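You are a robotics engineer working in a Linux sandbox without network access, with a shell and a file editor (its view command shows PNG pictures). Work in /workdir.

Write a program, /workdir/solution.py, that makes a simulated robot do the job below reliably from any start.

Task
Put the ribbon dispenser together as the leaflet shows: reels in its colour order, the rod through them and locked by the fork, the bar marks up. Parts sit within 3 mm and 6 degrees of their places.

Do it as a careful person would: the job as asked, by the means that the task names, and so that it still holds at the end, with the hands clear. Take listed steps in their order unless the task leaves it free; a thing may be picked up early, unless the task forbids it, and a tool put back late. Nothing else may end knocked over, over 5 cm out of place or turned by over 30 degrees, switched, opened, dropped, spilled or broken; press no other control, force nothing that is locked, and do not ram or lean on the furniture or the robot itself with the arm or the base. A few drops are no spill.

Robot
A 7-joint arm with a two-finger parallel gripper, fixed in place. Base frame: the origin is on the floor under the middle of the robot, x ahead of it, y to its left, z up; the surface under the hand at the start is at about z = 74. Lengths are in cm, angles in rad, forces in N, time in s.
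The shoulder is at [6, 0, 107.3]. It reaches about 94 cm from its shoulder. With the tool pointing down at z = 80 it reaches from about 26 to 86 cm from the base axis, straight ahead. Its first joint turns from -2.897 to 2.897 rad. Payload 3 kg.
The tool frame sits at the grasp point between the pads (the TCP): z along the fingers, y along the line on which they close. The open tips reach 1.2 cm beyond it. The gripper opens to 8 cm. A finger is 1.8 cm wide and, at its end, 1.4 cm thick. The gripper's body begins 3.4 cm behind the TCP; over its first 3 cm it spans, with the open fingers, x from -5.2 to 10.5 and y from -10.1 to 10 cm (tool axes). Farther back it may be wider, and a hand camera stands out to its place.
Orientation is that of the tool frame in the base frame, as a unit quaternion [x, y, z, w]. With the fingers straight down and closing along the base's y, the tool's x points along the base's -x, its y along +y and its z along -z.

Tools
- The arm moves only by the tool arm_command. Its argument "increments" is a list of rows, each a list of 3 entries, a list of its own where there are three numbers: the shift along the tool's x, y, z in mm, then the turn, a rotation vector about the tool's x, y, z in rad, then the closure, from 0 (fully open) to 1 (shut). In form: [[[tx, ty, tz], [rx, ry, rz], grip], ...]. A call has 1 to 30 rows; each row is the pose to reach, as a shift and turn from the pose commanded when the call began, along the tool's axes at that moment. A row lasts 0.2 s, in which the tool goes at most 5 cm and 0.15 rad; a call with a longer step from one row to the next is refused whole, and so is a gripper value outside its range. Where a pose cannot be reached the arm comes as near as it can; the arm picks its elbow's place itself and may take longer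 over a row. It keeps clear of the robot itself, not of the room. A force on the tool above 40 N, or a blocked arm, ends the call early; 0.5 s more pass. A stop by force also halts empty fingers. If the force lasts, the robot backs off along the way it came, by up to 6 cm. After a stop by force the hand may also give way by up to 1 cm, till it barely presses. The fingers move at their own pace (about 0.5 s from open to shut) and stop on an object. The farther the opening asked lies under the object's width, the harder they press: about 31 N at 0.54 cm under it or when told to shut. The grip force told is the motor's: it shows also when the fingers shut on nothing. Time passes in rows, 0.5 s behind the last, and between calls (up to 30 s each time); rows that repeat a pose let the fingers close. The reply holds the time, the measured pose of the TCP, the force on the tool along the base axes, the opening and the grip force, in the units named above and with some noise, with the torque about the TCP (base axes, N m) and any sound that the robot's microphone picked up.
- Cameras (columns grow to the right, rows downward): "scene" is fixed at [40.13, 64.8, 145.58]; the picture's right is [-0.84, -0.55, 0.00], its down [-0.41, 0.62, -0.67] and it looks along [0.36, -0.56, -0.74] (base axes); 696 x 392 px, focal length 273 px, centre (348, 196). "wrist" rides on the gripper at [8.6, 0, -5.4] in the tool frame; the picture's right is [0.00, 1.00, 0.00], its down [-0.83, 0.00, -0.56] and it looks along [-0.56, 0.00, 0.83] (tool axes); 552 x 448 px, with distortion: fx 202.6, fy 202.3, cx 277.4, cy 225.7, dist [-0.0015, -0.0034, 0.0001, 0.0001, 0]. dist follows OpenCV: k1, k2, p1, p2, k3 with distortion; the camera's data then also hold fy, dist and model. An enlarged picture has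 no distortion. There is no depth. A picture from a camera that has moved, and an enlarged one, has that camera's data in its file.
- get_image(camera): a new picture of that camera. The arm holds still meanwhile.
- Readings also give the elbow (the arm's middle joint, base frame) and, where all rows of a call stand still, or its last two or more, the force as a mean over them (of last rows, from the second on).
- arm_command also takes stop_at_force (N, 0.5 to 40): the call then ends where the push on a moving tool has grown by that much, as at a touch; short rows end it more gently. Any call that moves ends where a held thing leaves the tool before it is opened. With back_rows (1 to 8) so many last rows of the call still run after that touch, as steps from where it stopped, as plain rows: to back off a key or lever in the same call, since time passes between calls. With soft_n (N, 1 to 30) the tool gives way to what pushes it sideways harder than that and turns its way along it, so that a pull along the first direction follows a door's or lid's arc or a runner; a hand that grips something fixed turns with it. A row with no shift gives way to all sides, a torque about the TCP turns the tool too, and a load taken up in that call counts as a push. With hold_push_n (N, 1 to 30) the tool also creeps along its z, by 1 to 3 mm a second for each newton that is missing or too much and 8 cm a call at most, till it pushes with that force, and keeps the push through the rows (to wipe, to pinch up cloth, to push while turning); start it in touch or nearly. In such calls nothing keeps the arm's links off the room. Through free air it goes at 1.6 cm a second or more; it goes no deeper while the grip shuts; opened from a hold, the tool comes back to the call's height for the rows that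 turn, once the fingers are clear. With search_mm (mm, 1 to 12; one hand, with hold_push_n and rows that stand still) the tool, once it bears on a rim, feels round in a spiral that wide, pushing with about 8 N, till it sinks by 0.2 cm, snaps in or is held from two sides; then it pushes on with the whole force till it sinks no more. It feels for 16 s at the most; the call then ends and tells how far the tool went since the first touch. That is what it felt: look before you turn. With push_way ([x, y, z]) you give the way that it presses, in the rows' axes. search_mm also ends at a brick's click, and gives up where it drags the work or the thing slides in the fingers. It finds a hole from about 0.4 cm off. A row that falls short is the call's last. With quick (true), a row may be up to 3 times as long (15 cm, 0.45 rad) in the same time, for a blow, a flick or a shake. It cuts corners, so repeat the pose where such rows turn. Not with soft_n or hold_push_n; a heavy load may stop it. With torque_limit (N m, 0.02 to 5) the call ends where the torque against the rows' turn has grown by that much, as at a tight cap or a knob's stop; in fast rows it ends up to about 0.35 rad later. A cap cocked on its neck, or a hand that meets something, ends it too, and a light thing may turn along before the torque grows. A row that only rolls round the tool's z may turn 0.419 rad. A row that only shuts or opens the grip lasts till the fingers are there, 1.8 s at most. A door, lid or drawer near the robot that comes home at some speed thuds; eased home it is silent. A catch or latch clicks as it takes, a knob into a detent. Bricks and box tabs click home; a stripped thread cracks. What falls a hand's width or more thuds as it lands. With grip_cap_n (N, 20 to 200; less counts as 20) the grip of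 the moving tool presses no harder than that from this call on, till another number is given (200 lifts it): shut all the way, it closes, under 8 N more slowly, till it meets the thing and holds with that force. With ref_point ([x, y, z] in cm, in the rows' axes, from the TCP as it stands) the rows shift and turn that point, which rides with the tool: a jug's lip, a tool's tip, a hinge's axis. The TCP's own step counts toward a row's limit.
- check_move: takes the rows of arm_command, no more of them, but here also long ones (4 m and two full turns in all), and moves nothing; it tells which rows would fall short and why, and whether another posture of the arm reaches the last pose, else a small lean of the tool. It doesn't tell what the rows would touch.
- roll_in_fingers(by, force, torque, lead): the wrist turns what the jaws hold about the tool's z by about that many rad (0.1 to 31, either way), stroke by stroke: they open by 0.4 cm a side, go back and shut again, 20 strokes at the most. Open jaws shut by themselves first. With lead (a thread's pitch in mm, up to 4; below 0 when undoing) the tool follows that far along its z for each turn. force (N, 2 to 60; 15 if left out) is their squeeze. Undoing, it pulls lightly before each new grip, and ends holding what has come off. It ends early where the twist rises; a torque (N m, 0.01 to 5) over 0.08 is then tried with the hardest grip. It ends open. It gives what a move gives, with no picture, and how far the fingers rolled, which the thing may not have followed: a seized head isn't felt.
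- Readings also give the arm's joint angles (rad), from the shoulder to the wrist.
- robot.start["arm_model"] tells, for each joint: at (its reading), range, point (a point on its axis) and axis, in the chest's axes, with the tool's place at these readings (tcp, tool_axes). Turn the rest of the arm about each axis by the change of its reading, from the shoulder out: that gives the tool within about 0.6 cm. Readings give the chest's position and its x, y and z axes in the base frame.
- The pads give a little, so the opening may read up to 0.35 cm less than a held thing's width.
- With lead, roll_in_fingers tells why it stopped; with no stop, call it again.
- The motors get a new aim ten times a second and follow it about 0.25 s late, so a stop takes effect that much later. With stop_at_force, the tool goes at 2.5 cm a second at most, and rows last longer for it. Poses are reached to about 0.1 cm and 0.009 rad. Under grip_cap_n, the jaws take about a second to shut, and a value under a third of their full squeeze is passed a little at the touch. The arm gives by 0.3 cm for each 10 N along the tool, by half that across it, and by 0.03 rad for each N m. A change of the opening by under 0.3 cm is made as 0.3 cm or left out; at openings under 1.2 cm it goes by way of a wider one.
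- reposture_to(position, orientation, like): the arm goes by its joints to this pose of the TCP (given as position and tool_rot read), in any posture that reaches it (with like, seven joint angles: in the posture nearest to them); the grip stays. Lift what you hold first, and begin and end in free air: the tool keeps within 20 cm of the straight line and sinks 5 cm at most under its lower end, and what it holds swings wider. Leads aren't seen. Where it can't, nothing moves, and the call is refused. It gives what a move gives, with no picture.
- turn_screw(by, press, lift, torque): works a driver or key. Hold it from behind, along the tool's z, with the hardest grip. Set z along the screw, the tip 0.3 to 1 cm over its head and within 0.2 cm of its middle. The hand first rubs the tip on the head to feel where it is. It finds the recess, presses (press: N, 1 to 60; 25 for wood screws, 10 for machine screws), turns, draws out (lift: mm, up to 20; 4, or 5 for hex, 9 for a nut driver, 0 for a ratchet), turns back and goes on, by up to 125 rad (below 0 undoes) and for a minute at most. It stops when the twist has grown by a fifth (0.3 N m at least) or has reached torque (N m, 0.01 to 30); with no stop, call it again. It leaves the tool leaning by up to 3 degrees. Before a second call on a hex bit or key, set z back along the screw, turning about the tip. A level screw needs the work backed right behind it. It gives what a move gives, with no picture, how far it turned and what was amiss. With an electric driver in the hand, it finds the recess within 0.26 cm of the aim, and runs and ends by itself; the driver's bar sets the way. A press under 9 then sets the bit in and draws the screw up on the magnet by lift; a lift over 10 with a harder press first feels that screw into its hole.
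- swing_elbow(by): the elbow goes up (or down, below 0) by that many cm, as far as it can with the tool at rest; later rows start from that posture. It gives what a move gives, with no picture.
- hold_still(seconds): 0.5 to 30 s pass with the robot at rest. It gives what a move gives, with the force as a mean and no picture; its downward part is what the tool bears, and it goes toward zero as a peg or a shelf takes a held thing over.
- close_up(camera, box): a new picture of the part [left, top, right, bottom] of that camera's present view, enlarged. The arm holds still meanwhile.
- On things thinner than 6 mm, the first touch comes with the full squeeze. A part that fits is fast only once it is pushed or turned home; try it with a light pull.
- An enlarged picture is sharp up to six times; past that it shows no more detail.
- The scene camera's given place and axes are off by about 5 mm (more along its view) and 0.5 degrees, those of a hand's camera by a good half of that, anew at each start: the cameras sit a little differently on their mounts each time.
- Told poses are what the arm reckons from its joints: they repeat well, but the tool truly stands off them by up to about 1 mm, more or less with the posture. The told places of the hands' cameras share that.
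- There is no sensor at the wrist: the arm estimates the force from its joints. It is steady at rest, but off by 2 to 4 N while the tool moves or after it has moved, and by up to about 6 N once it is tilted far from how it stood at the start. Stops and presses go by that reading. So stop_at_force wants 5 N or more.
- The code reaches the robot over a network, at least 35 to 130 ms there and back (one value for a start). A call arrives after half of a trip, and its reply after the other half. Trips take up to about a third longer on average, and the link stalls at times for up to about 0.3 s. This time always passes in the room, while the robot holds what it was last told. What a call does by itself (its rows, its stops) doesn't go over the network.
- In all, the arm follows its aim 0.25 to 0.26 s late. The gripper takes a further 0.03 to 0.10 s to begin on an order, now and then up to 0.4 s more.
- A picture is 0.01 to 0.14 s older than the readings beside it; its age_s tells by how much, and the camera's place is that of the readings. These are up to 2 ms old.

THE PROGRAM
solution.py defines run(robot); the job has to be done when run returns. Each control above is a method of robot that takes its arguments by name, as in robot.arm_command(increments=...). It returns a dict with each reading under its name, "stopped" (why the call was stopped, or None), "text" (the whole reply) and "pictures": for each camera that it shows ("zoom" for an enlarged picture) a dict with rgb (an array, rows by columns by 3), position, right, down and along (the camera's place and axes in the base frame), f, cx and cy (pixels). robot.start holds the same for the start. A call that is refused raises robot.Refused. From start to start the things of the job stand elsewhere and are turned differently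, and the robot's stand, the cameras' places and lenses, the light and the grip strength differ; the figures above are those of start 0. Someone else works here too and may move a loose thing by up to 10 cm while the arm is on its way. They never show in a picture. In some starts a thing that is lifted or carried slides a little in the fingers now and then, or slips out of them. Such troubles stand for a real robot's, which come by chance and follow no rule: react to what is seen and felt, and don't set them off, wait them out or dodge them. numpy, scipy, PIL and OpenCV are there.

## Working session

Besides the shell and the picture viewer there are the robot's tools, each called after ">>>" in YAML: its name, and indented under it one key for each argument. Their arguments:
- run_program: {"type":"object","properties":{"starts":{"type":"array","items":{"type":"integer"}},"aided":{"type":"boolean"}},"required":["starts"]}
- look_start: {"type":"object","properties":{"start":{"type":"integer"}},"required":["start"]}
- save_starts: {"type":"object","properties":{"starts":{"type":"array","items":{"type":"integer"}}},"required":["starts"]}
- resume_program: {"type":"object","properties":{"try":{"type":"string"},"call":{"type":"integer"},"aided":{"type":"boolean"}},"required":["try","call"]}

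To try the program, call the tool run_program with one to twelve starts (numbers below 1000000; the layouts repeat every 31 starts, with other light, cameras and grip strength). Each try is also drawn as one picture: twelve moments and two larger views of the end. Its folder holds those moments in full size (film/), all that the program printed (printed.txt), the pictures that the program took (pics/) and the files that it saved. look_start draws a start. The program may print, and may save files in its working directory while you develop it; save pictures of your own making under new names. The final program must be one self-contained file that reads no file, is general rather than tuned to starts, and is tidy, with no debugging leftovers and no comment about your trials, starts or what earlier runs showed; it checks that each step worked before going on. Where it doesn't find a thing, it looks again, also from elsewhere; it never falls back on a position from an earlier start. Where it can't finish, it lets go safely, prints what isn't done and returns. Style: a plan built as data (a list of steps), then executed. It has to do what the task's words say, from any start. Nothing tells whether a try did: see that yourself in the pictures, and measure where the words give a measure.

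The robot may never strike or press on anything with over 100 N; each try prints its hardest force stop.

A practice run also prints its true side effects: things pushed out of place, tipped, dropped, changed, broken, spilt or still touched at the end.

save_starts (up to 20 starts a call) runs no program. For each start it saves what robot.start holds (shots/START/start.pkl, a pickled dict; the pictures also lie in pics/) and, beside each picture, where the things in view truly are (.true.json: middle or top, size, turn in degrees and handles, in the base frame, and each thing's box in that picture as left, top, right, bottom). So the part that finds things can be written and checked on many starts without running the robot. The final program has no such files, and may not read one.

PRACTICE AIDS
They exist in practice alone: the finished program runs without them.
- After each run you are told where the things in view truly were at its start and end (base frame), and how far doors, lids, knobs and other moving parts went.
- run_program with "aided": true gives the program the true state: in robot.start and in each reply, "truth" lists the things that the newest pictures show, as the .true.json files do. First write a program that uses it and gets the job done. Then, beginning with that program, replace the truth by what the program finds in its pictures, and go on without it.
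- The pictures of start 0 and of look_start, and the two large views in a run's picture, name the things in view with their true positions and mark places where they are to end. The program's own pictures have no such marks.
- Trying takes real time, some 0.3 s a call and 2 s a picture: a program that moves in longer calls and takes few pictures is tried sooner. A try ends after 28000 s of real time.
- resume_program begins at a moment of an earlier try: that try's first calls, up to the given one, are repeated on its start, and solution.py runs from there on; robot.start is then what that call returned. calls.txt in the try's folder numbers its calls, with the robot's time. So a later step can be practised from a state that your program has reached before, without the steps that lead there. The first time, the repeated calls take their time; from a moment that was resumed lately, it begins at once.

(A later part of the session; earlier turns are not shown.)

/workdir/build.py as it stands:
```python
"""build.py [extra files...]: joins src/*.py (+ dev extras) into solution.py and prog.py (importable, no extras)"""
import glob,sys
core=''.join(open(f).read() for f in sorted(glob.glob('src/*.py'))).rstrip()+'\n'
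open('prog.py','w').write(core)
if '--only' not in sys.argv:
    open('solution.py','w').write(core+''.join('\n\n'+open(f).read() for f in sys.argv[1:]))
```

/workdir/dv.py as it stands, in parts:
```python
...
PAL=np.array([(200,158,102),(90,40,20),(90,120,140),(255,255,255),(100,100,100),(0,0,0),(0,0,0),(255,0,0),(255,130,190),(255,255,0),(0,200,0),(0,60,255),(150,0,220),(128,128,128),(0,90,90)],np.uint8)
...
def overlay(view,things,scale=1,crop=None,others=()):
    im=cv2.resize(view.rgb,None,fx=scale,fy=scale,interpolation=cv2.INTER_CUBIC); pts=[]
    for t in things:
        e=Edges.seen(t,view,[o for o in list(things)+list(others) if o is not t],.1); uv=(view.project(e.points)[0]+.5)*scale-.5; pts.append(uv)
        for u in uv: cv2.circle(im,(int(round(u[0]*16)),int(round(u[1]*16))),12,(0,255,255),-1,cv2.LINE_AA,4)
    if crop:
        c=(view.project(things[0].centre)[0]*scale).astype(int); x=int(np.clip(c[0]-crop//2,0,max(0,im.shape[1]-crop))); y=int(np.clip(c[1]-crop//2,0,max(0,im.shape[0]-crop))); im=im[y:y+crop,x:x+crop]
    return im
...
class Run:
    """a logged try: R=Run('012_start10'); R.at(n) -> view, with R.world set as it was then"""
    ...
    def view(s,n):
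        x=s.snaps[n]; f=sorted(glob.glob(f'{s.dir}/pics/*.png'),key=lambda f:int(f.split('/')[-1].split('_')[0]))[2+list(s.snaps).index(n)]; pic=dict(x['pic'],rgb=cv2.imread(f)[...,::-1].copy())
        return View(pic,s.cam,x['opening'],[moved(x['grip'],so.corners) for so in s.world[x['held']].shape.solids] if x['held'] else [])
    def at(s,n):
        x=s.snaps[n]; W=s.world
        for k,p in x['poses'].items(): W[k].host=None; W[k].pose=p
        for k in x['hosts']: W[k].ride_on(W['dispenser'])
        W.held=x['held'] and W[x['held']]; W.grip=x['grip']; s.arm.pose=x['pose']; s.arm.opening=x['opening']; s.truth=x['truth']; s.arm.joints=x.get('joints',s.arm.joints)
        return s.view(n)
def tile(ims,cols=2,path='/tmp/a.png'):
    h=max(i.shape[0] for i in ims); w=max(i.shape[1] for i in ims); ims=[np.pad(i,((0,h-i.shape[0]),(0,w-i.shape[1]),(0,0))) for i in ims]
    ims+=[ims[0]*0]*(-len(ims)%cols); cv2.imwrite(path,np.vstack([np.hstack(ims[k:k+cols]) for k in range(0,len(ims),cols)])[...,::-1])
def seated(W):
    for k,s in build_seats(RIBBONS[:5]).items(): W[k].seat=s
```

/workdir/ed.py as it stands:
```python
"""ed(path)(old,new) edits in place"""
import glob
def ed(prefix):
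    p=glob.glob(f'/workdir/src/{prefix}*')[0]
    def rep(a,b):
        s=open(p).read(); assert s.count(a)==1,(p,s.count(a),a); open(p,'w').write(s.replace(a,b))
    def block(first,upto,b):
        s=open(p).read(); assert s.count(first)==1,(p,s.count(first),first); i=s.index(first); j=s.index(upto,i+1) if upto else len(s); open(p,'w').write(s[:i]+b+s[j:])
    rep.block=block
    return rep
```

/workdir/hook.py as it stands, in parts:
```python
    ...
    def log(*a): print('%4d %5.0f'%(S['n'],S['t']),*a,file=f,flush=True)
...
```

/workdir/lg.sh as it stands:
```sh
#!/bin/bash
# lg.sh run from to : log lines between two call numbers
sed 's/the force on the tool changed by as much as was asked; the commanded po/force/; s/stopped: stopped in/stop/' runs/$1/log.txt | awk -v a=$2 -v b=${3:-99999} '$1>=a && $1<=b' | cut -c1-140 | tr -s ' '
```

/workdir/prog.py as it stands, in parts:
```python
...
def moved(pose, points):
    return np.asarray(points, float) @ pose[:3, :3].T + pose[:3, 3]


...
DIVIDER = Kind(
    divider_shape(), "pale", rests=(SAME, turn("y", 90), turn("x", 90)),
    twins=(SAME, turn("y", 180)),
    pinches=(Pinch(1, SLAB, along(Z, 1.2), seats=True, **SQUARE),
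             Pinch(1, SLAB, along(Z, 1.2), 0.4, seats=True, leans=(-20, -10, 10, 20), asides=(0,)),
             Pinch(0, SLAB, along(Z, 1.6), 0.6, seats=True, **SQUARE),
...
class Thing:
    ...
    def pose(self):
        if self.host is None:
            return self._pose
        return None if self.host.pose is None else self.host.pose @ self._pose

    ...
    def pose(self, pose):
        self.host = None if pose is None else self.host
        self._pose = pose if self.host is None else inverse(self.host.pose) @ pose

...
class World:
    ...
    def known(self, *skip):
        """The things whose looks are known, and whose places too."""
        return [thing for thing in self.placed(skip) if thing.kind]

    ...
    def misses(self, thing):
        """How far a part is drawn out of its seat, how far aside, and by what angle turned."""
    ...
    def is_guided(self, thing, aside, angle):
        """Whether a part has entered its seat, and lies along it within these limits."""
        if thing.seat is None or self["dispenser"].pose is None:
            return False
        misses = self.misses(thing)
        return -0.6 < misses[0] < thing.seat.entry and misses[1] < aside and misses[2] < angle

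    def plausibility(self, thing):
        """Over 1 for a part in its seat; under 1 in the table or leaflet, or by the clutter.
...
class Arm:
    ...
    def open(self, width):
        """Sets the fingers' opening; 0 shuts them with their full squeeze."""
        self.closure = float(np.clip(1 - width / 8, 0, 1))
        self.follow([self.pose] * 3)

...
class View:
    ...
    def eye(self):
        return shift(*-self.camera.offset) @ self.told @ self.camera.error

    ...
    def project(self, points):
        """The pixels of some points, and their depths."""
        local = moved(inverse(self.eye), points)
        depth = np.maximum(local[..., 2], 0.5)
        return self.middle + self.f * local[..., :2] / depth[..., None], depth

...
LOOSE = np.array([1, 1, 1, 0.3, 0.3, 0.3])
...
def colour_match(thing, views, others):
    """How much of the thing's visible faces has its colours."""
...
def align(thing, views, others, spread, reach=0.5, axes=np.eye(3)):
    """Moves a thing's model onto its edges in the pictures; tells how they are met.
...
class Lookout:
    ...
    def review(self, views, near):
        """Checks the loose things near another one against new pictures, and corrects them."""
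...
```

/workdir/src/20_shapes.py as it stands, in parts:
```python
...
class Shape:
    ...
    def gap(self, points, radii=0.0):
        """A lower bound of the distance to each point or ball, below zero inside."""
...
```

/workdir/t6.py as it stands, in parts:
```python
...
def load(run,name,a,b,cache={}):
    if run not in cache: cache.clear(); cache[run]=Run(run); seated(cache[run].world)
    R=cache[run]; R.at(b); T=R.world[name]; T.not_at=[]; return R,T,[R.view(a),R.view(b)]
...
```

View /tmp/a.png

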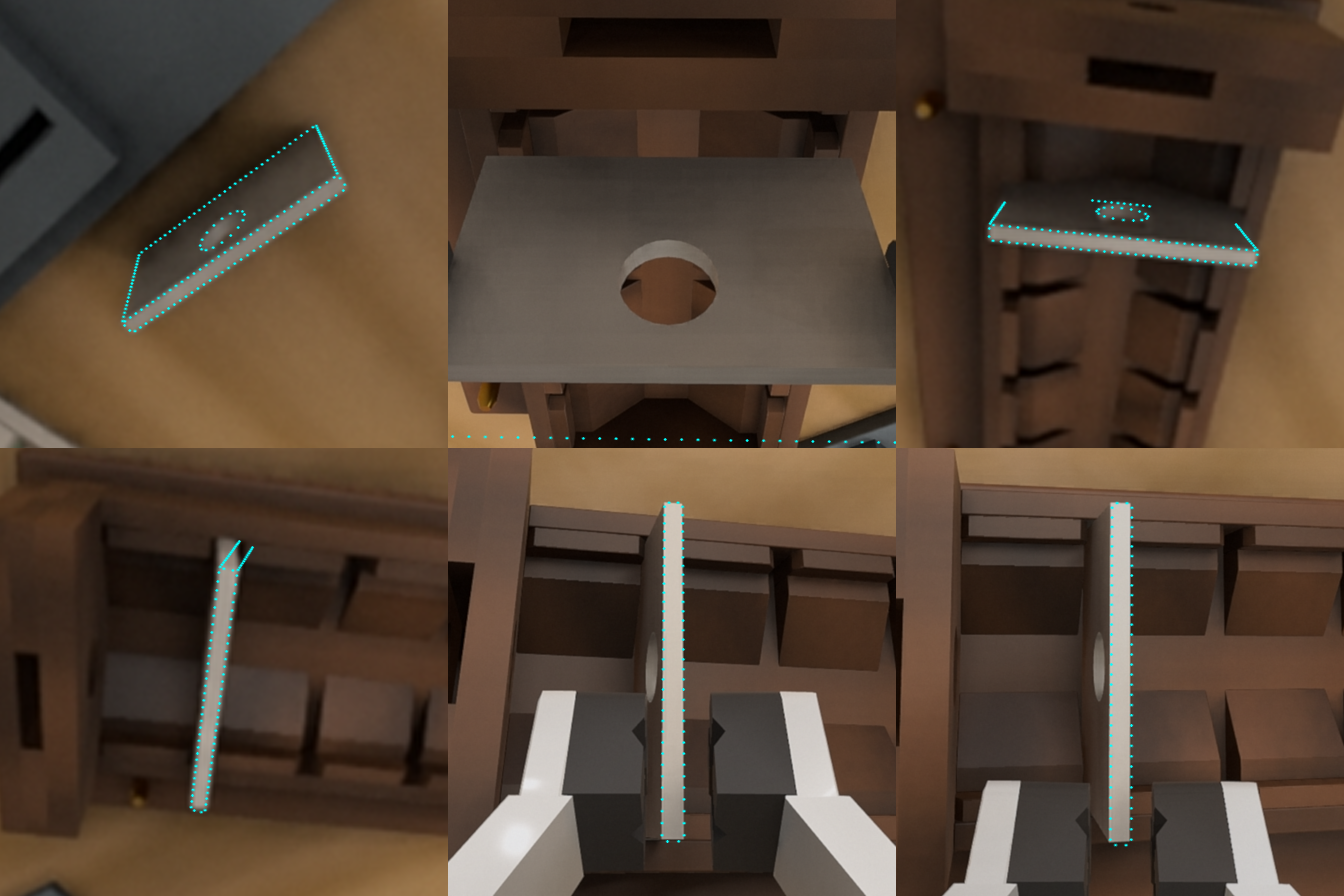

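```bash
cd /workdir && cat src/60_fit.py
```

```text
# ---------------------------------------------------------------------------------- fitting

def agreement_table():
    """How much each colour seen (column) speaks for each colour expected (row)."""
    index = COLOURS.index
    table = np.full((len(COLOURS), len(COLOURS) + 2), -0.5, np.float32)
    table[:, UNKNOWN], table[index("slate")], table[index("ink")] = -0.1, 0.0, 1.0
    table[:, index("wood")], table[:, UNSEEN] = -1.0, 0.0
    np.fill_diagonal(table, 1.0)
    for expected, seen, worth in [("walnut", "black", 0.3), ("slate", "black", 0.3),
                                  ("slate", "grey", 0.5), ("pale", "grey", 0.6),
                                  ("black", "grey", 0.5), ("ink", "pale", -2.0),
                                  ("walnut", "pale", -0.2), ("walnut", "grey", -0.1)]:
        table[index(expected), index(seen)] = worth
    return table


AGREEMENT = agreement_table()
LEVEL = np.array([3, 3, 0.004, 1e-4, 1e-4, 0.3])   # how far a pose may be off: cm, then rad
LOOSE = np.array([1, 1, 1, 0.3, 0.3, 0.3])
IN_HAND = np.array([0.4, 0.08, 0.4, 0.02, 0.15, 0.02])   # along the tool's axes


@dataclass
class Support:
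    """How much of what should show of a thing does show: lengths of edge, or areas."""
    met: float
    due: float

    @property
    def share(self):
        return self.met / max(self.due, 1e-6)


def eye_of(view, pose):
    return moved(inverse(pose), view.eye[:3, 3])


def in_sight(points, view, things):
    """Which points are in the picture and hidden by none of the things."""
    sight = view.at(view.open_pixels, view.project(points)[0], False)
    for thing in things:
        if sight.any():
            local = moved(inverse(thing.pose), points[sight])
            sight[sight] = ~thing.shape.hides(local, eye_of(view, thing.pose))
    return sight


def colour_match(thing, views, others):
    """How much of the thing's visible faces has its colours."""
    points, normals, colours, area = thing.shape.skin
    good = bad = 0.0
    for view in views:
        facing = np.sum(unit(eye_of(view, thing.pose) - points) * normals, 1).clip(0) * area
        placed = moved(thing.pose, points)
        facing *= in_sight(placed, view, [thing, *others])
        pixels = view.project(placed)[0]
        worth = np.max([AGREEMENT[colours, view.at(view.labels, pixels + slip, UNSEEN)]
                        for slip in ((0, 0), (1, 0), (-1, 0), (0, 1), (0, -1))], axis=0)
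        good, bad = good + facing @ (worth > 0), bad + facing @ np.clip(-2 * worth, 0, 1)
    return Support(good, good + bad)


def marks_match(bar, views, others):
    """Up to 1 if the bar's marks show where its pose has them; down to -1 if that face is blank."""
    line = moved(bar.pose, np.linspace((-5.6, 0, 0.7), (5.6, 0, 0.7), 160))
    verdicts = [0.1 * bar.pose[2, 2]]
    for view in views:
        pixels, depths = view.project(line)
        shown = in_sight(line, view, [bar, *others]) & (view.f / depths > 7)
        if shown.sum() > 40 and unit(eye_of(view, bar.pose))[2] > 0.3:
            tone = view.at(view.rgb[..., :2].mean(2), pixels[shown], 0)
            ripple = np.median(np.abs(tone - ndimage.gaussian_filter1d(tone, 4))) / tone.mean()
            verdicts.append(np.clip(np.log2(ripple / 0.025 + 1e-6), -1, 1))
    return np.mean(verdicts)


def account_for(view, world, skip=()):
    """The pixels whose colours the room and the known things explain, and those things' depths."""
    whitish = AGREEMENT[COLOURS.index("pale")][view.labels] > 0
    explained = whitish & ~world.on_table(view.ground(world.table_top), 0.3)
    nearest = np.full(explained.shape, np.inf)
    for thing in world.placed(skip):
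        if thing.shape.colours:
            depths = view.depths(thing)
            cover = cv2.dilate(np.uint8(depths < np.inf), np.ones((3, 3), np.uint8)) > 0
            explained |= cover & (AGREEMENT[thing.shape.colours] >= 0.5).any(0)[view.labels]
            nearest = np.minimum(nearest, depths) if thing.kind else nearest
    return explained, nearest


class Search:
    """Finds poses at which a thing would give the colours that some pictures show."""

    def __init__(self, thing, views, world):
        self.kind, self.views, self.world = thing.kind, views, world
        self.random = np.random.default_rng(0)
        points, normals, colours, area = thing.shape.skin
        self.points, self.normals, self.area = points[::2], normals[::2], 2 * area
        self.colours, self.layers = np.unique(colours[::2], return_inverse=True)
        skip = [thing, *world.riders(thing)]
        self.explained, self.depths = zip(*(account_for(view, world, skip) for view in views))

    def evidence(self, colour):
        """For each picture, how much each pixel speaks for the thing having this colour there."""
        return [np.minimum(AGREEMENT[colour][view.labels], ~explained)
                for view, explained in zip(self.views, self.explained)]

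    def spots(self, count=3):
        """The likeliest places on the table, by the thing's telling colour."""
        axis = np.arange(-100.0, 101.0)
        grid = np.dstack([*np.meshgrid(axis, axis), np.full((201, 201), self.world.table_top + 2)])
        shows = sum(view.at(evidence.clip(0) ** 3, view.project(grid)[0], 0) for view, evidence
                    in zip(self.views, self.evidence(COLOURS.index(self.kind.tell))))
        size = 4.0 if self.kind.level else 1.2
        allowed = self.world.on_table(grid, -1) & (np.hypot(grid[..., 0], grid[..., 1]) < 96)
        heat = ndimage.gaussian_filter(shows * allowed, size)
        peaks = (heat == ndimage.maximum_filter(heat, int(2 * size + 3))) & (heat > 0.03)
        return grid[peaks][np.argsort(-heat[peaks])[:count]]

    def guesses(self, spot, rest, count=1200):
        """Poses in which the thing could rest in one way near a spot; with None, could lean."""
        kind, random = self.kind, self.random
        poses = np.tile(SAME if rest is None else rest, (count, 1, 1))
        turns = random.normal(size=(count, 4)) * (1 if rest is None else (0, 0, 1, 1))
        poses[:, :3, :3] = Rotation.from_quat(turns).as_matrix() @ poses[:, :3, :3]
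        places = spot + random.normal(size=(count, 3)) * (2.0 if kind.level else 0.8)
        poses[:, :2, 3] = (places - poses[:, :3, :3] @ kind.anchor)[:, :2]
        poses[:, 2, 3] = self.world.table_top - (poses[:, 2, :3] @ kind.shape.corners.T).min(1)
        if not kind.level:
            poses[:, 2, 3] += random.choice((0, 0, 0, 0.6, 0.6, 1.4, 2, 3.2, 5.4), count)
        return poses

    def best(self, guesses):
        """The best score and its pose, bred from the best of some guesses."""
        kind, guesses = self.kind, np.array(guesses)
        rotations = guesses[:, :3, :3]
        anchors = guesses[:, :3, 3] + rotations @ kind.anchor
        tilting = 0.0 if kind.level else 1.0
        spread = np.r_[1, 1, tilting, np.array([tilting, tilting, 1]) / kind.shape.radius]
        coarse, fine = (self._maps(blur, anchors.mean(0)) for blur in (0.5, 0.12))
        brood = 1
        for maps, kept, size in [(coarse, 40, 0.7), (coarse, 30, 0.5), (coarse, 20, 0.4),
                                 (fine, 12, 0.3), (fine, 8, 0.2), (fine, 4, 0.12), (fine, 2, 0.07),
                                 (fine, 1, 0.0)]:
            scores = self._scores(rotations, anchors - rotations @ kind.anchor, maps).reshape(-1, brood)
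            winners = (scores.argmax(1) + brood * np.arange(len(scores)))[np.argsort(-scores.max(1))]
            brood = 25
            parents = np.repeat(winners[:kept], brood)
            steps = self.random.normal(size=(len(parents), 6)) * spread * size
            steps[::brood] = 0
            rotations = Rotation.from_rotvec(steps[:, 3:]).as_matrix() @ rotations[parents]
            anchors = anchors[parents] + steps[:, :3]
            corners = (kind.shape.corners - kind.anchor) @ rotations.transpose(0, 2, 1)
            anchors[:, 2] += tilting * (self.world.depth(corners + anchors[:, None]).max(1) - 0.25).clip(0)
        return scores.max(), make_pose(anchors[0] - rotations[0] @ kind.anchor, rotations[0])

    def _maps(self, blur, place):
        widths = [blur * view.f / np.linalg.norm(view.eye[:3, 3] - place) for view in self.views]
        return [np.array([cv2.GaussianBlur(layer, (0, 0), width) for layer in layers])
                for width, *layers in zip(widths, *map(self.evidence, self.colours))]

    def _scores(self, rotations, positions, maps):
        scores = np.zeros(len(positions))
        points = np.float32(self.points @ rotations.transpose(0, 2, 1) + positions[:, None])
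        for view, layers, nearest in zip(self.views, maps, self.depths):
            toward = np.einsum("nij,ni->nj", rotations, unit(view.eye[:3, 3] - positions))
            pixels, depths = view.project(points)
            column, row = np.moveaxis(np.int32(pixels + 0.5), -1, 0)
            inside = (column >= 0) & (row >= 0) & (column < view.size[0]) & (row < view.size[1])
            row, column = row * inside, column * inside
            shown = (toward @ self.normals.T).clip(0) * inside * (depths < nearest[row, column] + 0.5)
            scores += np.sum(shown * layers[self.layers, row, column], 1)
        return scores * self.area


@dataclass
class Edges:
    """Points of a model's edges, each with the edges in the picture that lie across from it."""
    points: np.ndarray      # in the base frame
    ways: np.ndarray        # the direction in which a shift of the point shows
    offsets: np.ndarray     # how far that way the picture's edges lie, in cm
    strengths: np.ndarray
    blur: np.ndarray        # how exactly they can be told, in cm
    weights: np.ndarray
    swells: np.ndarray      # how far that way the point goes if what isn't crisp looks thicker

    @classmethod
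    def seen(cls, thing, view, others, reach):
        points, tangents, first, second, lengths, crisp = thing.shape.outline
        rays = unit(eye_of(view, thing.pose) - points)
        one, two, bend = (np.sum(a * b, 1) for a, b in ((first, rays), (second, rays), (first, second)))
        keep = np.where((bend > 0.85) & (bend < 0.9999), one * two < 0, np.maximum(one, two) > 0.12)
        points, tangents = moved(thing.pose, points), tangents @ thing.pose[:3, :3].T
        keep[keep] = in_sight(points[keep], view, [thing, *others])
        points, tangents, crisp = points[keep], tangents[keep], crisp[keep]
        outward = (first + second)[keep] @ thing.pose[:3, :3].T
        pixels, depths = view.project(points)
        along = unit(view.project(points + 0.01 * tangents)[0] - pixels)
        across = along[:, ::-1] * (-1, 1)
        slant = -np.sum(across * (pixels - view.middle), 1, keepdims=True) / view.f
        ways = np.c_[across, slant] @ view.eye[:3, :3].T
        scale = view.f / depths * np.linalg.norm(ways, axis=1)
        sideways = np.linalg.norm(np.cross(tangents, unit(points - view.eye[:3, 3])), axis=1)
        places, strengths = cls._crossings(view, pixels, along, across, reach * scale + 2)
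        return cls(points, unit(ways), places / scale[:, None], strengths,
                   np.hypot(0.7 / scale, 0.015), lengths[keep] * sideways * (0.25 + 0.75 * crisp),
                   (1 - crisp) * np.sign(np.sum(ways * outward, 1)))

    @staticmethod
    def _crossings(view, pixels, along, across, reach):
        """The five strongest steps in colour along a short line through each pixel."""
        if len(pixels) == 0:
            return np.zeros((0, 5)), np.zeros((0, 5))
        widest = min(int(reach.max()) + 5, 70)
        places = np.arange(-widest, widest + 1.0)
        lines = pixels[:, None] + places[:, None] * across[:, None]
        profile = sum(cv2.remap(view.tones, np.float32(lines + side * along[:, None]), None,
                                cv2.INTER_LINEAR, borderMode=cv2.BORDER_REPLICATE)
                      for side in (-3, -1.5, 0, 1.5, 3)) / 5
        slope = np.linalg.norm(profile[:, 2:] - profile[:, :-2], axis=2)
        left, middle, right = slope[:, :-2], slope[:, 1:-1], slope[:, 2:]
        places = places[2:-2] + 0.5 * (left - right) / np.minimum(left - 2 * middle + right, -1e-6)
        peaks = (middle > left) & (middle >= right) & (np.abs(places) < reach[:, None])
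        peaks &= view.at(view.open_pixels, lines[:, 2:-2], False)
        strengths = peaks * middle ** 2 / (middle ** 2 + 0.035 ** 2)
        best = np.argsort(-strengths, axis=1)[:, :5]
        return np.take_along_axis(places * peaks, best, 1), np.take_along_axis(strengths, best, 1)

    @classmethod
    def joined(cls, parts):
        return cls(*(np.concatenate(column) for column in zip(*(vars(p).values() for p in parts))))

    def slopes(self, pivot):
        """How the points' offsets change with a shift of the thing, and a turn about a pivot."""
        return np.c_[self.ways, np.cross(self.points - pivot, self.ways)]

    def settle(self, slopes, steps, prior, expected, widths):
        """Improves some trial steps side by side; gives the best, and how its edges are met."""
        for width in widths:
            blur = np.hypot(self.blur, width)
            misses = self.offsets - (steps @ slopes.T)[..., None]
            pulls = self.strengths * np.exp(-0.5 * (misses / blur[:, None]) ** 2)
            met = pulls.sum(2)
            aims = np.sum(pulls * self.offsets, 2) / np.maximum(met, 1e-9)
            trust = met / (met + 0.15) * self.weights / blur ** 2
            normal = (trust[..., None] * slopes).transpose(0, 2, 1) @ slopes + prior
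            steps = np.linalg.solve(normal, ((trust * aims) @ slopes + prior @ expected)[..., None])
            steps = steps[..., 0]
        worth = pulls.max(2) @ self.weights
        strain = np.sum((steps - expected) @ prior * (steps - expected), 1)
        best = np.argmax(worth - 0.5 * strain)
        return steps[best], Support(worth[best], self.weights.sum())


def align(thing, views, others, spread, reach=0.5, axes=np.eye(3)):
    """Moves a thing's model onto its edges in the pictures; tells how they are met.

    Its pose is taken to be off by about spread, a shift and a turn along these axes."""
    frame, spread = block_diag(axes, axes, 1), np.r_[spread, 0.05]
    prior = frame @ np.diag(spread ** -2.0) @ frame.T
    start = thing.pose @ shift(*thing.shape.centre)
    scatter = np.minimum(spread, np.repeat([1, 1 / thing.shape.radius, 0], (3, 3, 1)) * reach / 2)
    steps = np.r_[np.zeros((1, 7)), np.random.default_rng(0).normal(size=(40, 7)) * scatter @ frame.T]
    for far, widths in [(1, (0.3, 0.2, 0.12, 0.08, 0.05, 0)), (1 / 2, (0.06, 0.03, 0, 0)),
                        (1 / 3, (0, 0, 0))]:
        edges = Edges.joined([Edges.seen(thing, view, others, far * reach) for view in views])
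        expected = np.r_[step_between(thing.pose @ shift(*thing.shape.centre), start), 0]
        step, met = edges.settle(np.c_[edges.slopes(thing.centre), edges.swells], steps, prior,
                                 expected, np.multiply(widths, reach))
        thing.pose, steps = nudged(thing.pose, step[:6], thing.centre), np.zeros((1, 7))
    return met


def support(thing, views, others):
    """How well a thing's edges are met as it stands."""
    edges = Edges.joined([Edges.seen(thing, view, others, 0.2) for view in views])
    misses = edges.offsets / np.hypot(edges.blur, 0.03)[:, None]
    return Support((edges.strengths * np.exp(-0.5 * misses ** 2)).max(1) @ edges.weights,
                   edges.weights.sum())


def calibrate(camera, thing, views):
    """Finds how the camera sits on its mount, from pictures of a level thing from all sides.

    The thing is fitted to each picture alone, and then to all at once with the camera free."""
    start, centre, apparent = thing.pose, shift(*thing.shape.centre), []
    for view in views:
        for reach in (2.4, 1.2, 0.6):
            align(thing, [view], [], (1, 1, 0.5, 0.006, 0.006, 0.03), reach)
        apparent.append(step_between(start @ centre, thing.pose @ centre))
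        thing.pose = start
    prior = np.diag(np.r_[3, 3, 0.02, 1e-4, 1e-4, 0.3, 0.1, 0.1, 0.1, 0.002, 0.002, 0.002] ** -2.0)
    for reach in (None, 0.5, 0.3, 0.15, 0.1):
        parts = [Edges.seen(thing, view, [], reach or 0.1) for view in views]
        edges = Edges.joined(parts)
        own = [-part.slopes(view.eye[:3, 3]) @ np.kron(np.eye(2), view.eye[:3, :3])
               for part, view in zip(parts, views)]
        slopes = np.c_[edges.slopes(thing.centre), np.vstack(own)]
        expected = np.r_[step_between(thing.pose, start), -step_between(SAME, camera.error)]
        if reach:
            step, _ = edges.settle(slopes, np.zeros((1, 12)), prior, expected,
                                   reach * np.array([0.3, 0.2, 0.15, 0.1, 0.05, 0, 0]))
        else:
            shown = np.concatenate([part.slopes(thing.centre) @ step
                                    for part, step in zip(parts, apparent)])
            step = np.linalg.solve(slopes.T @ slopes + prior / 100, slopes.T @ shown)
        thing.pose = nudged(thing.pose, step[:6], thing.centre)
        camera.error = camera.error @ nudged(SAME, step[6:])
    return min(support(thing, [view], []).share for view in views)
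```

```bash
cd /workdir && cat > /tmp/q.py <<'E'
import sys; sys.path.insert(0,'/workdir')
from dv import *
R=Run('021_start34'); W=R.world; seated(W); ims=[]
for a,b,c in ((55,57,63),(75,77,80),(96,98,102)):
    R.at(c); D=W['divider 1']; wrong=D.pose; R.at(b); vs=[R.view(a),R.view(b)]; oth=W.known(D); fr=W['dispenser'].pose
    for name,p,sp,ax in(('wrong',wrong,.5*LOOSE,np.eye(3)),('seat',fr@D.seat.pose,D.seat.spread,fr[:3,:3]),('seatloose',fr@D.seat.pose,.3*LOOSE,np.eye(3))):
        D.pose=p; align(D,vs,oth,sp,.8,ax); e=align(D,vs,oth,sp,.56,ax); c_=colour_match(D,vs,oth)
        print(a,name,'met %.1f due %.1f col %.2f (%.1f) merit %.2f plaus %.2f'%(e.met,e.due,c_.share,c_.due,(e.met-.3*e.due)*c_.share**3,W.plausibility(D)),np.array(W.misses(D)))
    if a==55:
        for v in vs:
            ims.append(overlay(v,[D],4,448,oth)); u=type('V',(),{})(); 
            c=(v.project(D.centre)[0]*4).astype(int); ims.append(cv2.resize(PAL[v.labels],None,fx=4,fy=4,interpolation=0)[c[1]-224:c[1]+224,c[0]-224:c[0]+224])
v=vs[0]
tile(ims,2)
E
python3 /tmp/q.py
```

```text
55 wrong met 24.9 due 34.2 col 0.93 (12.8) merit 11.62 plaus 1.00 [  0.11    0.36  168.455]
55 seat met 24.1 due 35.7 col 0.77 (15.4) merit 6.06 plaus 1.80 [0.08  0.031 0.351]
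55 seatloose met 25.2 due 36.2 col 0.76 (14.8) merit 6.39 plaus 1.80 [0.074 0.01  1.565]
75 wrong met 25.9 due 34.3 col 0.95 (12.4) merit 13.39 plaus 1.00 [  0.144   0.782 168.444]
75 seat met 19.7 due 39.7 col 0.58 (15.4) merit 1.57 plaus 1.80 [1.013 0.081 1.099]
75 seatloose met 26.4 due 37.8 col 0.76 (15.8) merit 6.50 plaus 1.80 [0.115 0.429 2.056]
96 wrong met 25.3 due 34.0 col 0.95 (12.2) merit 13.05 plaus 1.00 [  0.066   0.649 168.672]
96 seat met 25.5 due 38.2 col 0.75 (16.6) merit 5.82 plaus 1.80 [0.035 0.263 0.397]
96 seatloose met 26.3 due 38.0 col 0.76 (16.3) merit 6.57 plaus 1.80 [0.023 0.303 0.711]
```

View /tmp/a.png

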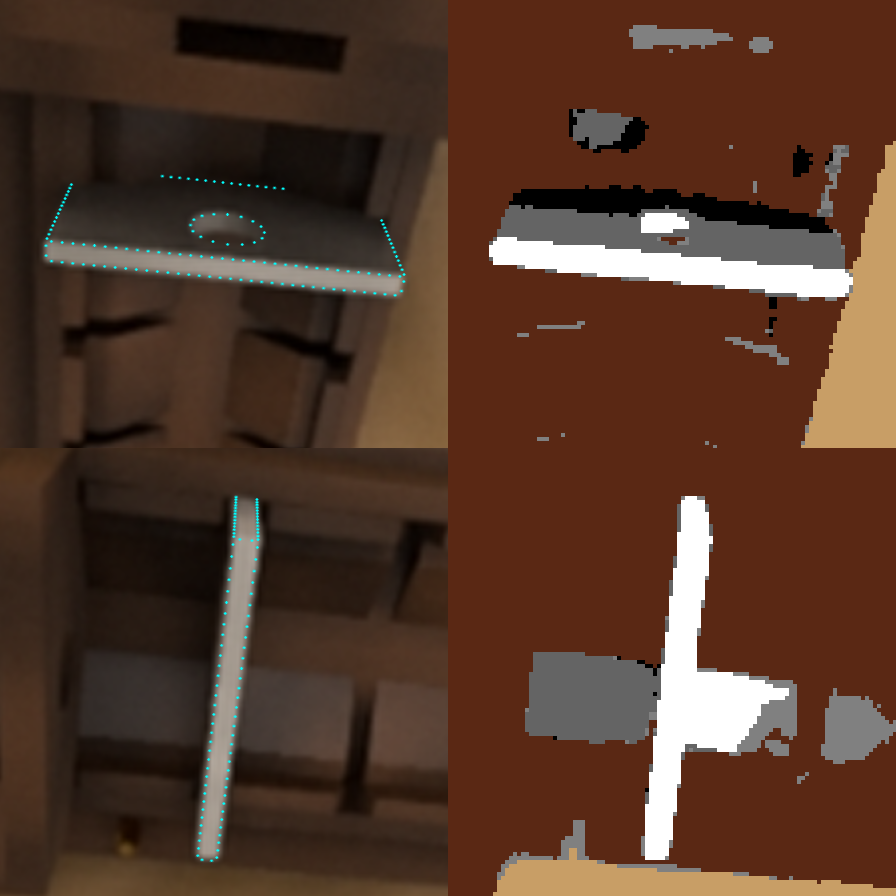

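```bash
cd /workdir && cat t7.py t6.py; sed -n '/^def dispenser_shape/,/^def board_shape/p' src/20_shapes.py; cat > /tmp/q.py <<'E'
import sys,re; sys.path.insert(0,'/workdir')
from dv import *
import os
out=[]
for d in sorted(glob.glob('/workdir/runs/02[01]_start*')):
    name=os.path.basename(d)
    try: R=Run(name)
    except Exception as e: continue
    W=R.world; seated(W); ns=sorted(R.snaps)
    for l in open(d+'/log.txt'):
        m=re.match(r'\s*(\d+)\s+\d+\s+find (divider \d|\w+ reel|rod|fork|bar) \[(.*?)\] err\[(.*?)\]',l)
        if not m: continue
        n=int(m[1]); nx=[k for k in ns if k>n]
        if not nx: continue
        x=R.snaps[nx[0]]; T=W[m[2]]; T.host=None; T.pose=x['poses'][m[2]]; W['dispenser'].pose=R.snaps[n]['poses']['dispenser'] if n in R.snaps else x['poses']['dispenser']
        if T.pose is None or W['dispenser'].pose is None or np.linalg.norm(T.centre-np.array(m[3].split(),float))>.05: continue
        g=W['dispenser'].gap(moved(T.pose,T.shape.probes)).min()
        if g<0.05: out.append((round(g,2),name,n,m[2],round(np.linalg.norm(np.array(m[4].split(),float)),2),W.is_guided(T,.5,5)))
print(len(out),sum(o[-1] for o in out))
for k in('divider','reel','rod','fork','bar'): print(k,np.percentile([o[0] for o in out if k in o[3] and o[-1]],(0,5,50)))
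for o in sorted(out):
    if not o[-1] and not(o[1]=='021_start34' and o[2]>100): print(*o)
E
python3 /tmp/q.py
```

```text
"""regression: redo logged finds. t7.py runglob every k/n"""
import sys,re; sys.path.insert(0,'/workdir')
from t6 import *
cs=[]
for d in sorted(glob.glob(f'/workdir/runs/{sys.argv[1]}*')):
    for line in open(d+'/log.txt'):
        if (m:=re.search(r'find (.*?) \[.*err\[(.*?)\].*\[(\d+), (\d+)\]$',line.rstrip())) and 'disp' not in m[1]:
            e=np.array(m[2].split(),float)
            if np.linalg.norm(e)<.5: cs.append((d.split('/')[-1],m[1],int(m[3]),int(m[4]),e))
cs=cs[::int(sys.argv[2])]; k,n=map(int,sys.argv[3].split('/')); cs=cs[k*len(cs)//n:(k+1)*len(cs)//n]; res={}
for run,name,a,b,e0 in cs:
    R,T,views=load(run,name,a,b); R.look.review(views,T); ok=R.look.locate(T,views); t0=time.time()
    if ok: e1=terr(T,R.truth); R.look.fit(T,views,.8,.5,shakes=12)
    e=terr(T,R.truth); res.setdefault(name.split()[-1] if 'reel' in name else name[:3],[]).append((np.linalg.norm(e0),e1,min(e,1),time.time()-t0))
    if e>np.linalg.norm(e0)+.08: print(run,name,a,b,'was %.2f, unshaken %.2f now %.2f'%(np.linalg.norm(e0),e1,e),flush=True)
for k,v in res.items(): print(k,len(v),np.mean(v,0))
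"""benchmark: locate dropped parts in the close views of logged tries. t6.py runprefix [filter] [k/n]"""
import sys,re; sys.path.insert(0,'/workdir')
from dv import *
def cases(prefix):
    for d in sorted(glob.glob(f'/workdir/runs/{prefix}*')):
        run=d.split('/')[-1]; lost=None; n=0
        for line in open(d+'/log.txt'):
            if m:=re.search(r'DROPPED (.*?) \[|the (.*?) has slipped',line): lost=m[1] or m[2]; n=0
            elif lost and (m:=re.search(r'(not located|find) '+lost+r' .*\[(\d+), (\d+)\]$',line.rstrip())):
                n+=1
                if n<=3: yield run,lost,int(m[2]),int(m[3]),m[1]
                if m[1]=='find' and 'err[' in line and np.linalg.norm([float(x) for x in line.split('err[')[1].split(']')[0].split()])<.3: lost=None
def true_of(R,T):
    name={'divi':'divider'}.get(T.name[:4],'n reel' if 'reel' in T.name else T.name)
    c=[t for t in R.truth if name in t['name'] and all(np.linalg.norm(o.centre-t['centre'])>1.2 for o in R.world.known(T) if not o.kind.level)]
    return min(c,key=lambda t:np.linalg.norm(T.centre-t['centre'])) if c else None
def load(run,name,a,b,cache={}):
    if run not in cache: cache.clear(); cache[run]=Run(run); seated(cache[run].world)
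    R=cache[run]; R.at(b); T=R.world[name]; T.not_at=[]; return R,T,[R.view(a),R.view(b)]
if __name__=='__main__':
    cs=[c for c in cases(sys.argv[1]) if len(sys.argv)<3 or re.search(sys.argv[2],' '.join(map(str,c)))]
    if len(sys.argv)>3: k,n=map(int,sys.argv[3].split('/')); cs=cs[k*len(cs)//n:(k+1)*len(cs)//n]
    good=0
    for run,name,a,b,was in cs:
        R,T,views=load(run,name,a,b); t=true_of(R,T); far=t and np.linalg.norm(T.centre-t['centre']); t0=time.time()
        R.look.review(views,T); ok=R.look.locate(T,views)
        if ok: R.look.fit(T,views,.8,.5,shakes=12)
        e=np.linalg.norm(T.centre-t['centre']) if ok and t else -1
        if ok and 0<=e<.3 or not ok and (not t or far>16): good+=1
        else: print(run,name,a,b,was[:3],'| true',t and (np.round(t['centre'],1),t['tilt'],'%.0f cm off'%far),'|',ok and (T.centre.round(1),'err %.2f q %.2f'%(e,R.look.quality(T,views,support(T,views,R.world.known(T))))),'%.0fs'%(time.time()-t0),flush=True)
    print(good,'of',len(cs))
def dispenser_shape():
    solids = [box((-10.75, 9.5), (-6.73, 4.6), (0, PLATE_TOP), "walnut", crisp=False)]
    solids += [box(wall, 4, (PLATE_TOP, WALL_TOP), "walnut") for wall in (THIN_WALL, THICK_WALL)]
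    cradle = np.array([(0.8, PLATE_TOP), (2.35, 2.48), (2.9, 2.48), (2.9, PLATE_TOP)])
    for side in (-1, 1):
        solids.append(box(8.3, (3.43 * side, 4 * side), (PLATE_TOP, 3.15), "walnut"))
        solids.append(lathe(2, [(PLATE_TOP, 0.27), (2.25, 0.27), (2.4, 0.16)], "walnut",
                            (PEG_X * side, PEG_Y, 0), 12))
        for x in REEL_PLACES:
            left, right = (np.sign(end) * 8.3 if abs(end) > 8 else end
                           for end in (x - 1.45, x + 1.45))
            rib = [(left, PLATE_TOP), (left, 2.85), (left + 0.2, 3.1), (right - 0.2, 3.1),
                   (right, 2.85), (right, PLATE_TOP)]
            solids.append(prism(0, (left, right), cradle * (side, 1), "walnut"))
            solids.append(prism(1, (2.9 * side, 3.43 * side), rib, "walnut"))
    holes = [(THIN_WALL[1], 0.75, X), (THIN_WALL[0], 0.51, -X),
             (THICK_WALL[1], 0.85, X), (THICK_WALL[0], 0.53, -X)]
    marks = [(ring(0, (x, 0, AXIS_HEIGHT), radius, 16), way) for x, radius, way in holes]
    return Shape(solids, marks + [(rectangle(FORK_SLOT, 1.25, WALL_TOP), Z)], 0.4)


def reel_shape(colour):
    bore, hub, label = 0.78, 1.3, 2.2

    def paint(points, colours):
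        radius = np.hypot(points[:, 1], points[:, 2])
        face = np.abs(points[:, 0]) > 1.09
        colours = np.where(face & (radius > hub) & (radius < label), COLOURS.index(colour), colours)
        return np.where(face & (radius < bore), -1, colours)

    solids = [lathe(0, [(-0.93, 2.45), (0.93, 2.45)], colour)]
    solids += [lathe(0, [(0.93 * side, 2.6), (1.1 * side, 2.6)], "pale") for side in (-1, 1)]
    marks = [(ring(0, 1.1 * side * X, radius), side * X)
             for side in (-1, 1) for radius in (bore, hub, label)]
    return Shape(solids, marks, 0.35, paint)


def divider_shape():
    marks = [(ring(0, (0.2 * side, 0, 0.6), 0.75, 16), side * X) for side in (-1, 1)]
    return Shape([box(0.2, 3.35, 2.0, "pale")], marks, 0.2)


def rod_shape():
    profiles = [[(-11.65, 0.1), (-10.7, 0.43), (-10.4, 0.43), (-10.2, 0.22)],
                [(-10.2, 0.22), (-9.4, 0.22)], [(-9.4, 0.43), (8.87, 0.43)]]
    shaft = [lathe(0, profile, "pale", sides=16, crisp=False) for profile in profiles]
    return Shape(shaft + [lathe(0, [(8.87, 1.19), (11.68, 1.19)], "black")], grain=0.25)


def fork_shape():
    prong = np.array([(1.2, -1.04), (1.2, -2.3), (1.0, -2.6), (0.55, -2.6), (0.3, -2.2),
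                      (0.3, -1.04)])
    solids = [box(0.63, 1.18, (0.8, 2.6), "red"), box(0.2, 1.2, (-1.04, 0.8), "red")]
    return Shape(solids + [prism(0, 0.2, prong * (side, 1), "red") for side in (-1, 1)], grain=0.1)


def bar_shape():
    marks = [(ring(2, (x, 0, 0.7 * side), 0.35, 12), side * Z)
             for x in (-PEG_X, PEG_X) for side in (-1, 1)]
    return Shape([box(8.5, 0.9, 0.7, "yellow")], marks, 0.25)


def board_shape():
417 353
divider [-0.29 -0.08 -0.01]
reel [-0.17  -0.081 -0.01 ]
rod [-0.99  -0.765 -0.44 ]
fork [-0.96  -0.933 -0.89 ]
bar [-0.1   -0.073 -0.01 ]
-0.8 021_start40 807 rod 0.23 False
-0.37 020_start5 559 rod 4.09 False
-0.37 020_start5 1822 rod 1.21 False
-0.26 021_start34 98 divider 1 0.38 False
-0.22 021_start34 77 divider 1 0.39 False
-0.18 021_start34 57 divider 1 0.38 False
-0.15 021_start34 85 divider 1 0.37 False
0.01 021_start40 395 pink reel 0.04 False
0.02 020_start5 1832 rod 0.33 False
0.03 020_start2 289 pink reel 0.04 False
```

```bash
cd /workdir && python3 - <<'E'
from ed import ed
r=ed('60')
r('''("pale", "grey", 0.6),
                                  ("black", "grey", 0.5), ("ink", "pale", -2.0),
                                  ("walnut", "pale", -0.2), ("walnut", "grey", -0.1)]:''','''("pale", "grey", 0.6),
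                                  ("black", "grey", 0.5), ("ink", "pale", -2.0),
                                  ("walnut", "pale", -0.2), ("walnut", "grey", -0.1),
                                  ("pale", "black", -0.05)]:''')
E
python3 build.py --only; cat > /tmp/q.py <<'E'
import sys,re; sys.path.insert(0,'/workdir')
from t6 import *
res=[]
for d in sorted(glob.glob('/workdir/runs/021_start*'))+sorted(glob.glob('/workdir/runs/019_start*')):
    run=d.split('/')[-1]; L=open(d+'/log.txt').read().split('\n'); k=0
    for l,l2 in zip(L,L[1:]):
        m=re.search(r'find (divider \d) \[.*err\[(.*?)\].*\[(\d+), (\d+)\]$',l)
        if m and 'misses' in l2 and abs(float(l2.split('[')[1].split()[0]))<.3 and k<4:
            k+=1; R,D,vs=load(run,m[1],int(m[3]),int(m[4])); W=R.world; R.look.review(vs,D); oth=W.known(D); fr=W['dispenser'].pose; row=[]
            for tw in DIVIDER.twins:
              for sp,ax in((D.seat.spread,fr[:3,:3]),(LOOSE,np.eye(3))):
                D.pose=fr@D.seat.pose@tw; align(D,vs,oth,sp,.8,ax); e=align(D,vs,oth,sp,.56,ax); c_=colour_match(D,vs,oth); row.append((e.met-.3*e.due)*c_.share**3)
            res.append(row)
            if max(row[1:])>1.15*row[0] or row[2]>.92*row[0]: print(run,m[1],m[3],np.round(row,1))
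res=np.array(res); print(len(res),np.percentile(res[:,1:]/res[:,:1],(0,10,50,90,100),axis=0))
E
python3 /tmp/q.py
```

```text
021_start11 divider 1 58 [21.5 21.5 19.9 18.2]
021_start11 divider 2 124 [20.4 20.4 18.8 18.7]
021_start11 divider 3 182 [23.9 23.4 22.6 19.4]
021_start11 divider 4 205 [23.1 23.2 21.5 21.6]
021_start12 divider 1 77 [22.5 22.5 21.  21. ]
021_start12 divider 3 203 [23.8 24.2 22.  22.3]
021_start12 divider 4 284 [18.4 18.3 17.2 16.6]
021_start14 divider 4 301 [18.3 18.6 17.  17.1]
021_start15 divider 1 42 [17.7 17.9 16.4 16.5]
021_start15 divider 2 67 [17.1 17.2 15.9 16.1]
021_start32 divider 1 56 [14.8 14.7 13.7 13.3]
021_start32 divider 2 132 [16.6 16.5 15.3 15. ]
021_start33 divider 1 45 [22.9 22.9 22.3 22.4]
021_start33 divider 2 84 [20.9 21.  19.4 18.9]
021_start33 divider 3 161 [20.7 20.8 19.4 19.3]
021_start33 divider 4 241 [20.5 18.4 19.3 18.3]
021_start34 divider 1 75 [10.6 11.1 10.  13.4]
021_start34 divider 1 83 [10.3 10.7  9.8 11.8]
021_start36 divider 4 281 [16.4 17.  15.5 15.6]
021_start40 divider 1 58 [21.3 21.6 19.7 18.7]
021_start40 divider 3 227 [20.8 22.1 19.2 17.8]
019_start31 divider 1 53 [19.3 19.3 17.9 18. ]
019_start31 divider 2 76 [21.1 21.4 20.2 20.4]
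019_start31 divider 3 103 [16.7 22.2 14.6 20.3]
019_start31 divider 3 114 [20.9 21.3 19.7 20.1]
019_start32 divider 2 68 [17.1 17.3 15.9 15.8]
019_start34 divider 1 59 [8.3 8.8 7.8 8. ]
019_start34 divider 2 82 [14.6 14.5 14.1 13.9]
019_start35 divider 4 117 [16.4 16.7 15.4 16.5]
019_start37 divider 2 65 [19.3 19.7 18.  18.3]
019_start37 divider 3 88 [19.5 19.6 18.  18. ]
019_start43 divider 3 89 [20.2 20.1 18.9 18.8]
019_start46 divider 1 44 [21.3 21.5 19.8 19.9]
019_start46 divider 2 68 [21.3 21.4 19.9 19.9]
019_start46 divider 3 91 [19.1 20.8 17.7 18.6]
019_start47 divider 1 45 [20.7 20.5 19.2 19.2]
019_start47 divider 2 68 [22.4 22.4 20.9 20.8]
019_start47 divider 3 91 [22.5 23.3 21.2 21.6]
019_start47 divider 4 114 [25.5 25.4 23.8 23.7]
019_start50 divider 4 115 [8.5 8.3 7.8 9.4]
92 [[0.877 0.849 0.663]
 [0.993 0.887 0.857]
 [1.007 0.915 0.92 ]
 [1.035 0.941 0.967]
 [1.33  0.975 1.263]]
```

```bash
cd /workdir && grep -n 'make_room' runs/021_start13/log.txt | head; ./lg.sh 021_start13 0 99999 | awk '/INSTALL fork/{f=1} f' | grep -v 'not located' | head -90
```

```text
217: 492   940   make_room
221: 510  1003   make_room
332: 789  1586   make_room
342: 789  1586   make_room
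426:1011  2056   make_room
436:1011  2056   make_room
 563 1106 INSTALL fork
 567 1112 find fork [ 70.64 -48.2 74.82] err[0.14 0. 0.02] q0.38(e0.55)/1 [565, 567]
 567 1112 _slide
 570 1121 confirm [ 70.62 -48.22 74.78] err[ 0.12 -0.02 -0.02] q0.48(e0.73)
 571 1124 stop row 14: force [71.43, -48.62, 76.99] [0.1, 2.0, 3.7]
 573 1131 INSTALL fork
 580 1140 find fork [ 61.76 -48.4 74.67] err[ 0.16 -0. 0.07] q0.49(e0.72)/1 [576, 580]
 580 1140 _slide
 585 1155 confirm [ 61.66 -48.44 74.67] err[ 0.06 -0.04 0.07] q0.39(e0.68)
 586 1159 stop row 14: force [62.55, -48.72, 76.91] [-0.9, 1.8, 2.5]
 588 1164 INSTALL fork
 593 1170 find fork [ 57.16 -43.03 74.67] err[ 0.06 -0.03 0.07] q0.27(e0.56)/5 [591, 593]
 593 1170 take w5.20 c1.2 0/-0 r0.21
 596 1179 confirm [ 57.13 -43.03 74.67] err[ 0.03 -0.03 0.07] q0.50(e0.75)
 600 1188 took 5.09
 600 1188 set down 0/0 r0.28 [ 38.57 -37.96 75.52]
 602 1194 stop row 14: force [38.61, -37.99, 75.55] [-0.6, 1.2, 0.5]
 604 1197 INSTALL fork
 609 1203 find fork [ 38.29 -38.2 74.67] err[0.09 0. 0.07] q0.37(e0.62)/1 [607, 609]
 609 1203 take w2.40 c0.6 10/0 r0.21
 613 1213 !! confirm the fork is no longer where it was
 613 1213 INSTALL fork
 619 1223 find fork [ 38.28 -38.2 74.67] err[0.08 0. 0.07] q0.40(e0.65)/1 [617, 619]
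 619 1223 take w2.40 c0.6 10/0 r0.21
 624 1237 !! confirm the fork is no longer where it was
 624 1237 INSTALL fork
 630 1247 find fork [ 38.3 -38.19 74.67] err[0.1 0.01 0.07] q0.37(e0.63)/1 [628, 630]
 630 1247 take w2.40 c0.6 10/0 r0.21
 635 1261 !! confirm the fork is no longer where it was
 635 1261 INSTALL fork
 641 1271 find fork [ 38.29 -38.19 74.67] err[0.09 0.01 0.07] q0.39(e0.64)/1 [639, 641]
 641 1271 take w2.40 c0.6 10/0 r0.21
 646 1284 !! confirm the fork is no longer where it was
 646 1284 INSTALL fork
 652 1295 find fork [ 38.3 -38.2 74.67] err[0.1 0. 0.07] q0.35(e0.62)/1 [650, 652]
 652 1295 take w2.40 c0.6 10/0 r0.21
 657 1308 !! confirm the fork is no longer where it was
 657 1308 INSTALL fork
 663 1318 find fork [ 38.29 -38.19 74.67] err[0.09 0.01 0.07] q0.39(e0.64)/1 [661, 663]
 663 1318 take w2.40 c0.6 10/0 r0.21
 668 1332 !! confirm the fork is no longer where it was
 668 1332 INSTALL fork
 674 1342 find fork [ 38.29 -38.18 74.67] err[0.09 0.02 0.07] q0.37(e0.63)/1 [672, 674]
 674 1342 take w2.40 c0.6 10/0 r0.21
 679 1355 !! confirm the fork is no longer where it was
 679 1355 INSTALL fork
 685 1364 find fork [ 38.28 -38.2 74.67] err[0.08 0. 0.07] q0.37(e0.63)/1 [683, 685]
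 685 1364 take w2.40 c0.6 10/0 r0.21
 690 1378 !! confirm the fork is no longer where it was
 690 1378 INSTALL fork
 696 1388 find fork [ 38.29 -38.2 74.67] err[0.09 0. 0.07] q0.37(e0.62)/1 [694, 696]
 696 1388 take w2.40 c0.6 10/0 r0.21
 701 1400 !! confirm the fork is no longer where it was
 701 1400 INSTALL fork
 707 1410 find fork [ 38.29 -38.18 74.67] err[0.09 0.02 0.07] q0.37(e0.63)/1 [705, 707]
 707 1410 take w2.40 c0.6 10/0 r0.21
 712 1423 !! confirm the fork is no longer where it was
 712 1423 INSTALL fork
 718 1433 find fork [ 38.28 -38.18 74.67] err[0.08 0.02 0.07] q0.37(e0.63)/1 [716, 718]
 718 1433 take w2.40 c0.6 10/0 r0.21
 723 1446 !! confirm the fork is no longer where it was
 723 1446 INSTALL fork
 729 1456 find fork [ 38.29 -38.19 74.67] err[0.09 0.01 0.07] q0.36(e0.62)/1 [727, 729]
 729 1456 take w2.40 c0.6 10/0 r0.21
 734 1470 !! confirm the fork is no longer where it was
 734 1470 INSTALL fork
 740 1480 find fork [ 38.28 -38.18 74.67] err[0.08 0.02 0.07] q0.38(e0.64)/1 [738, 740]
 740 1480 take w2.40 c0.6 10/0 r0.21
 745 1493 !! confirm the fork is no longer where it was
 745 1493 INSTALL fork
 751 1503 find fork [ 38.3 -38.2 74.67] err[0.1 0. 0.07] q0.37(e0.63)/1 [749, 751]
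 751 1503 take w2.40 c0.6 10/0 r0.21
 756 1516 !! confirm the fork is no longer where it was
 756 1516 INSTALL fork
 762 1526 find fork [ 38.28 -38.18 74.67] err[0.08 0.02 0.07] q0.36(e0.62)/1 [760, 762]
 762 1526 take w2.40 c0.6 10/0 r0.21
 767 1539 !! confirm the fork is no longer where it was
 767 1539 INSTALL fork
 773 1549 find fork [ 38.29 -38.19 74.67] err[0.09 0.01 0.07] q0.38(e0.63)/1 [771, 773]
 773 1549 take w2.40 c0.6 10/0 r0.21
 778 1562 !! confirm the fork is no longer where it was
 778 1562 INSTALL fork
 784 1572 find fork [ 38.28 -38.18 74.67] err[0.08 0.02 0.07] q0.37(e0.63)/1 [782, 784]
 784 1572 take w2.40 c0.6 10/0 r0.21
 789 1586 !! confirm the fork is no longer where it was
 789 1586 make_room
 789 1586 INSTALL divider 1
 789 1586 INSTALL divider 2
 789 1586 INSTALL divider 3
 789 1586 INSTALL divider 4
```

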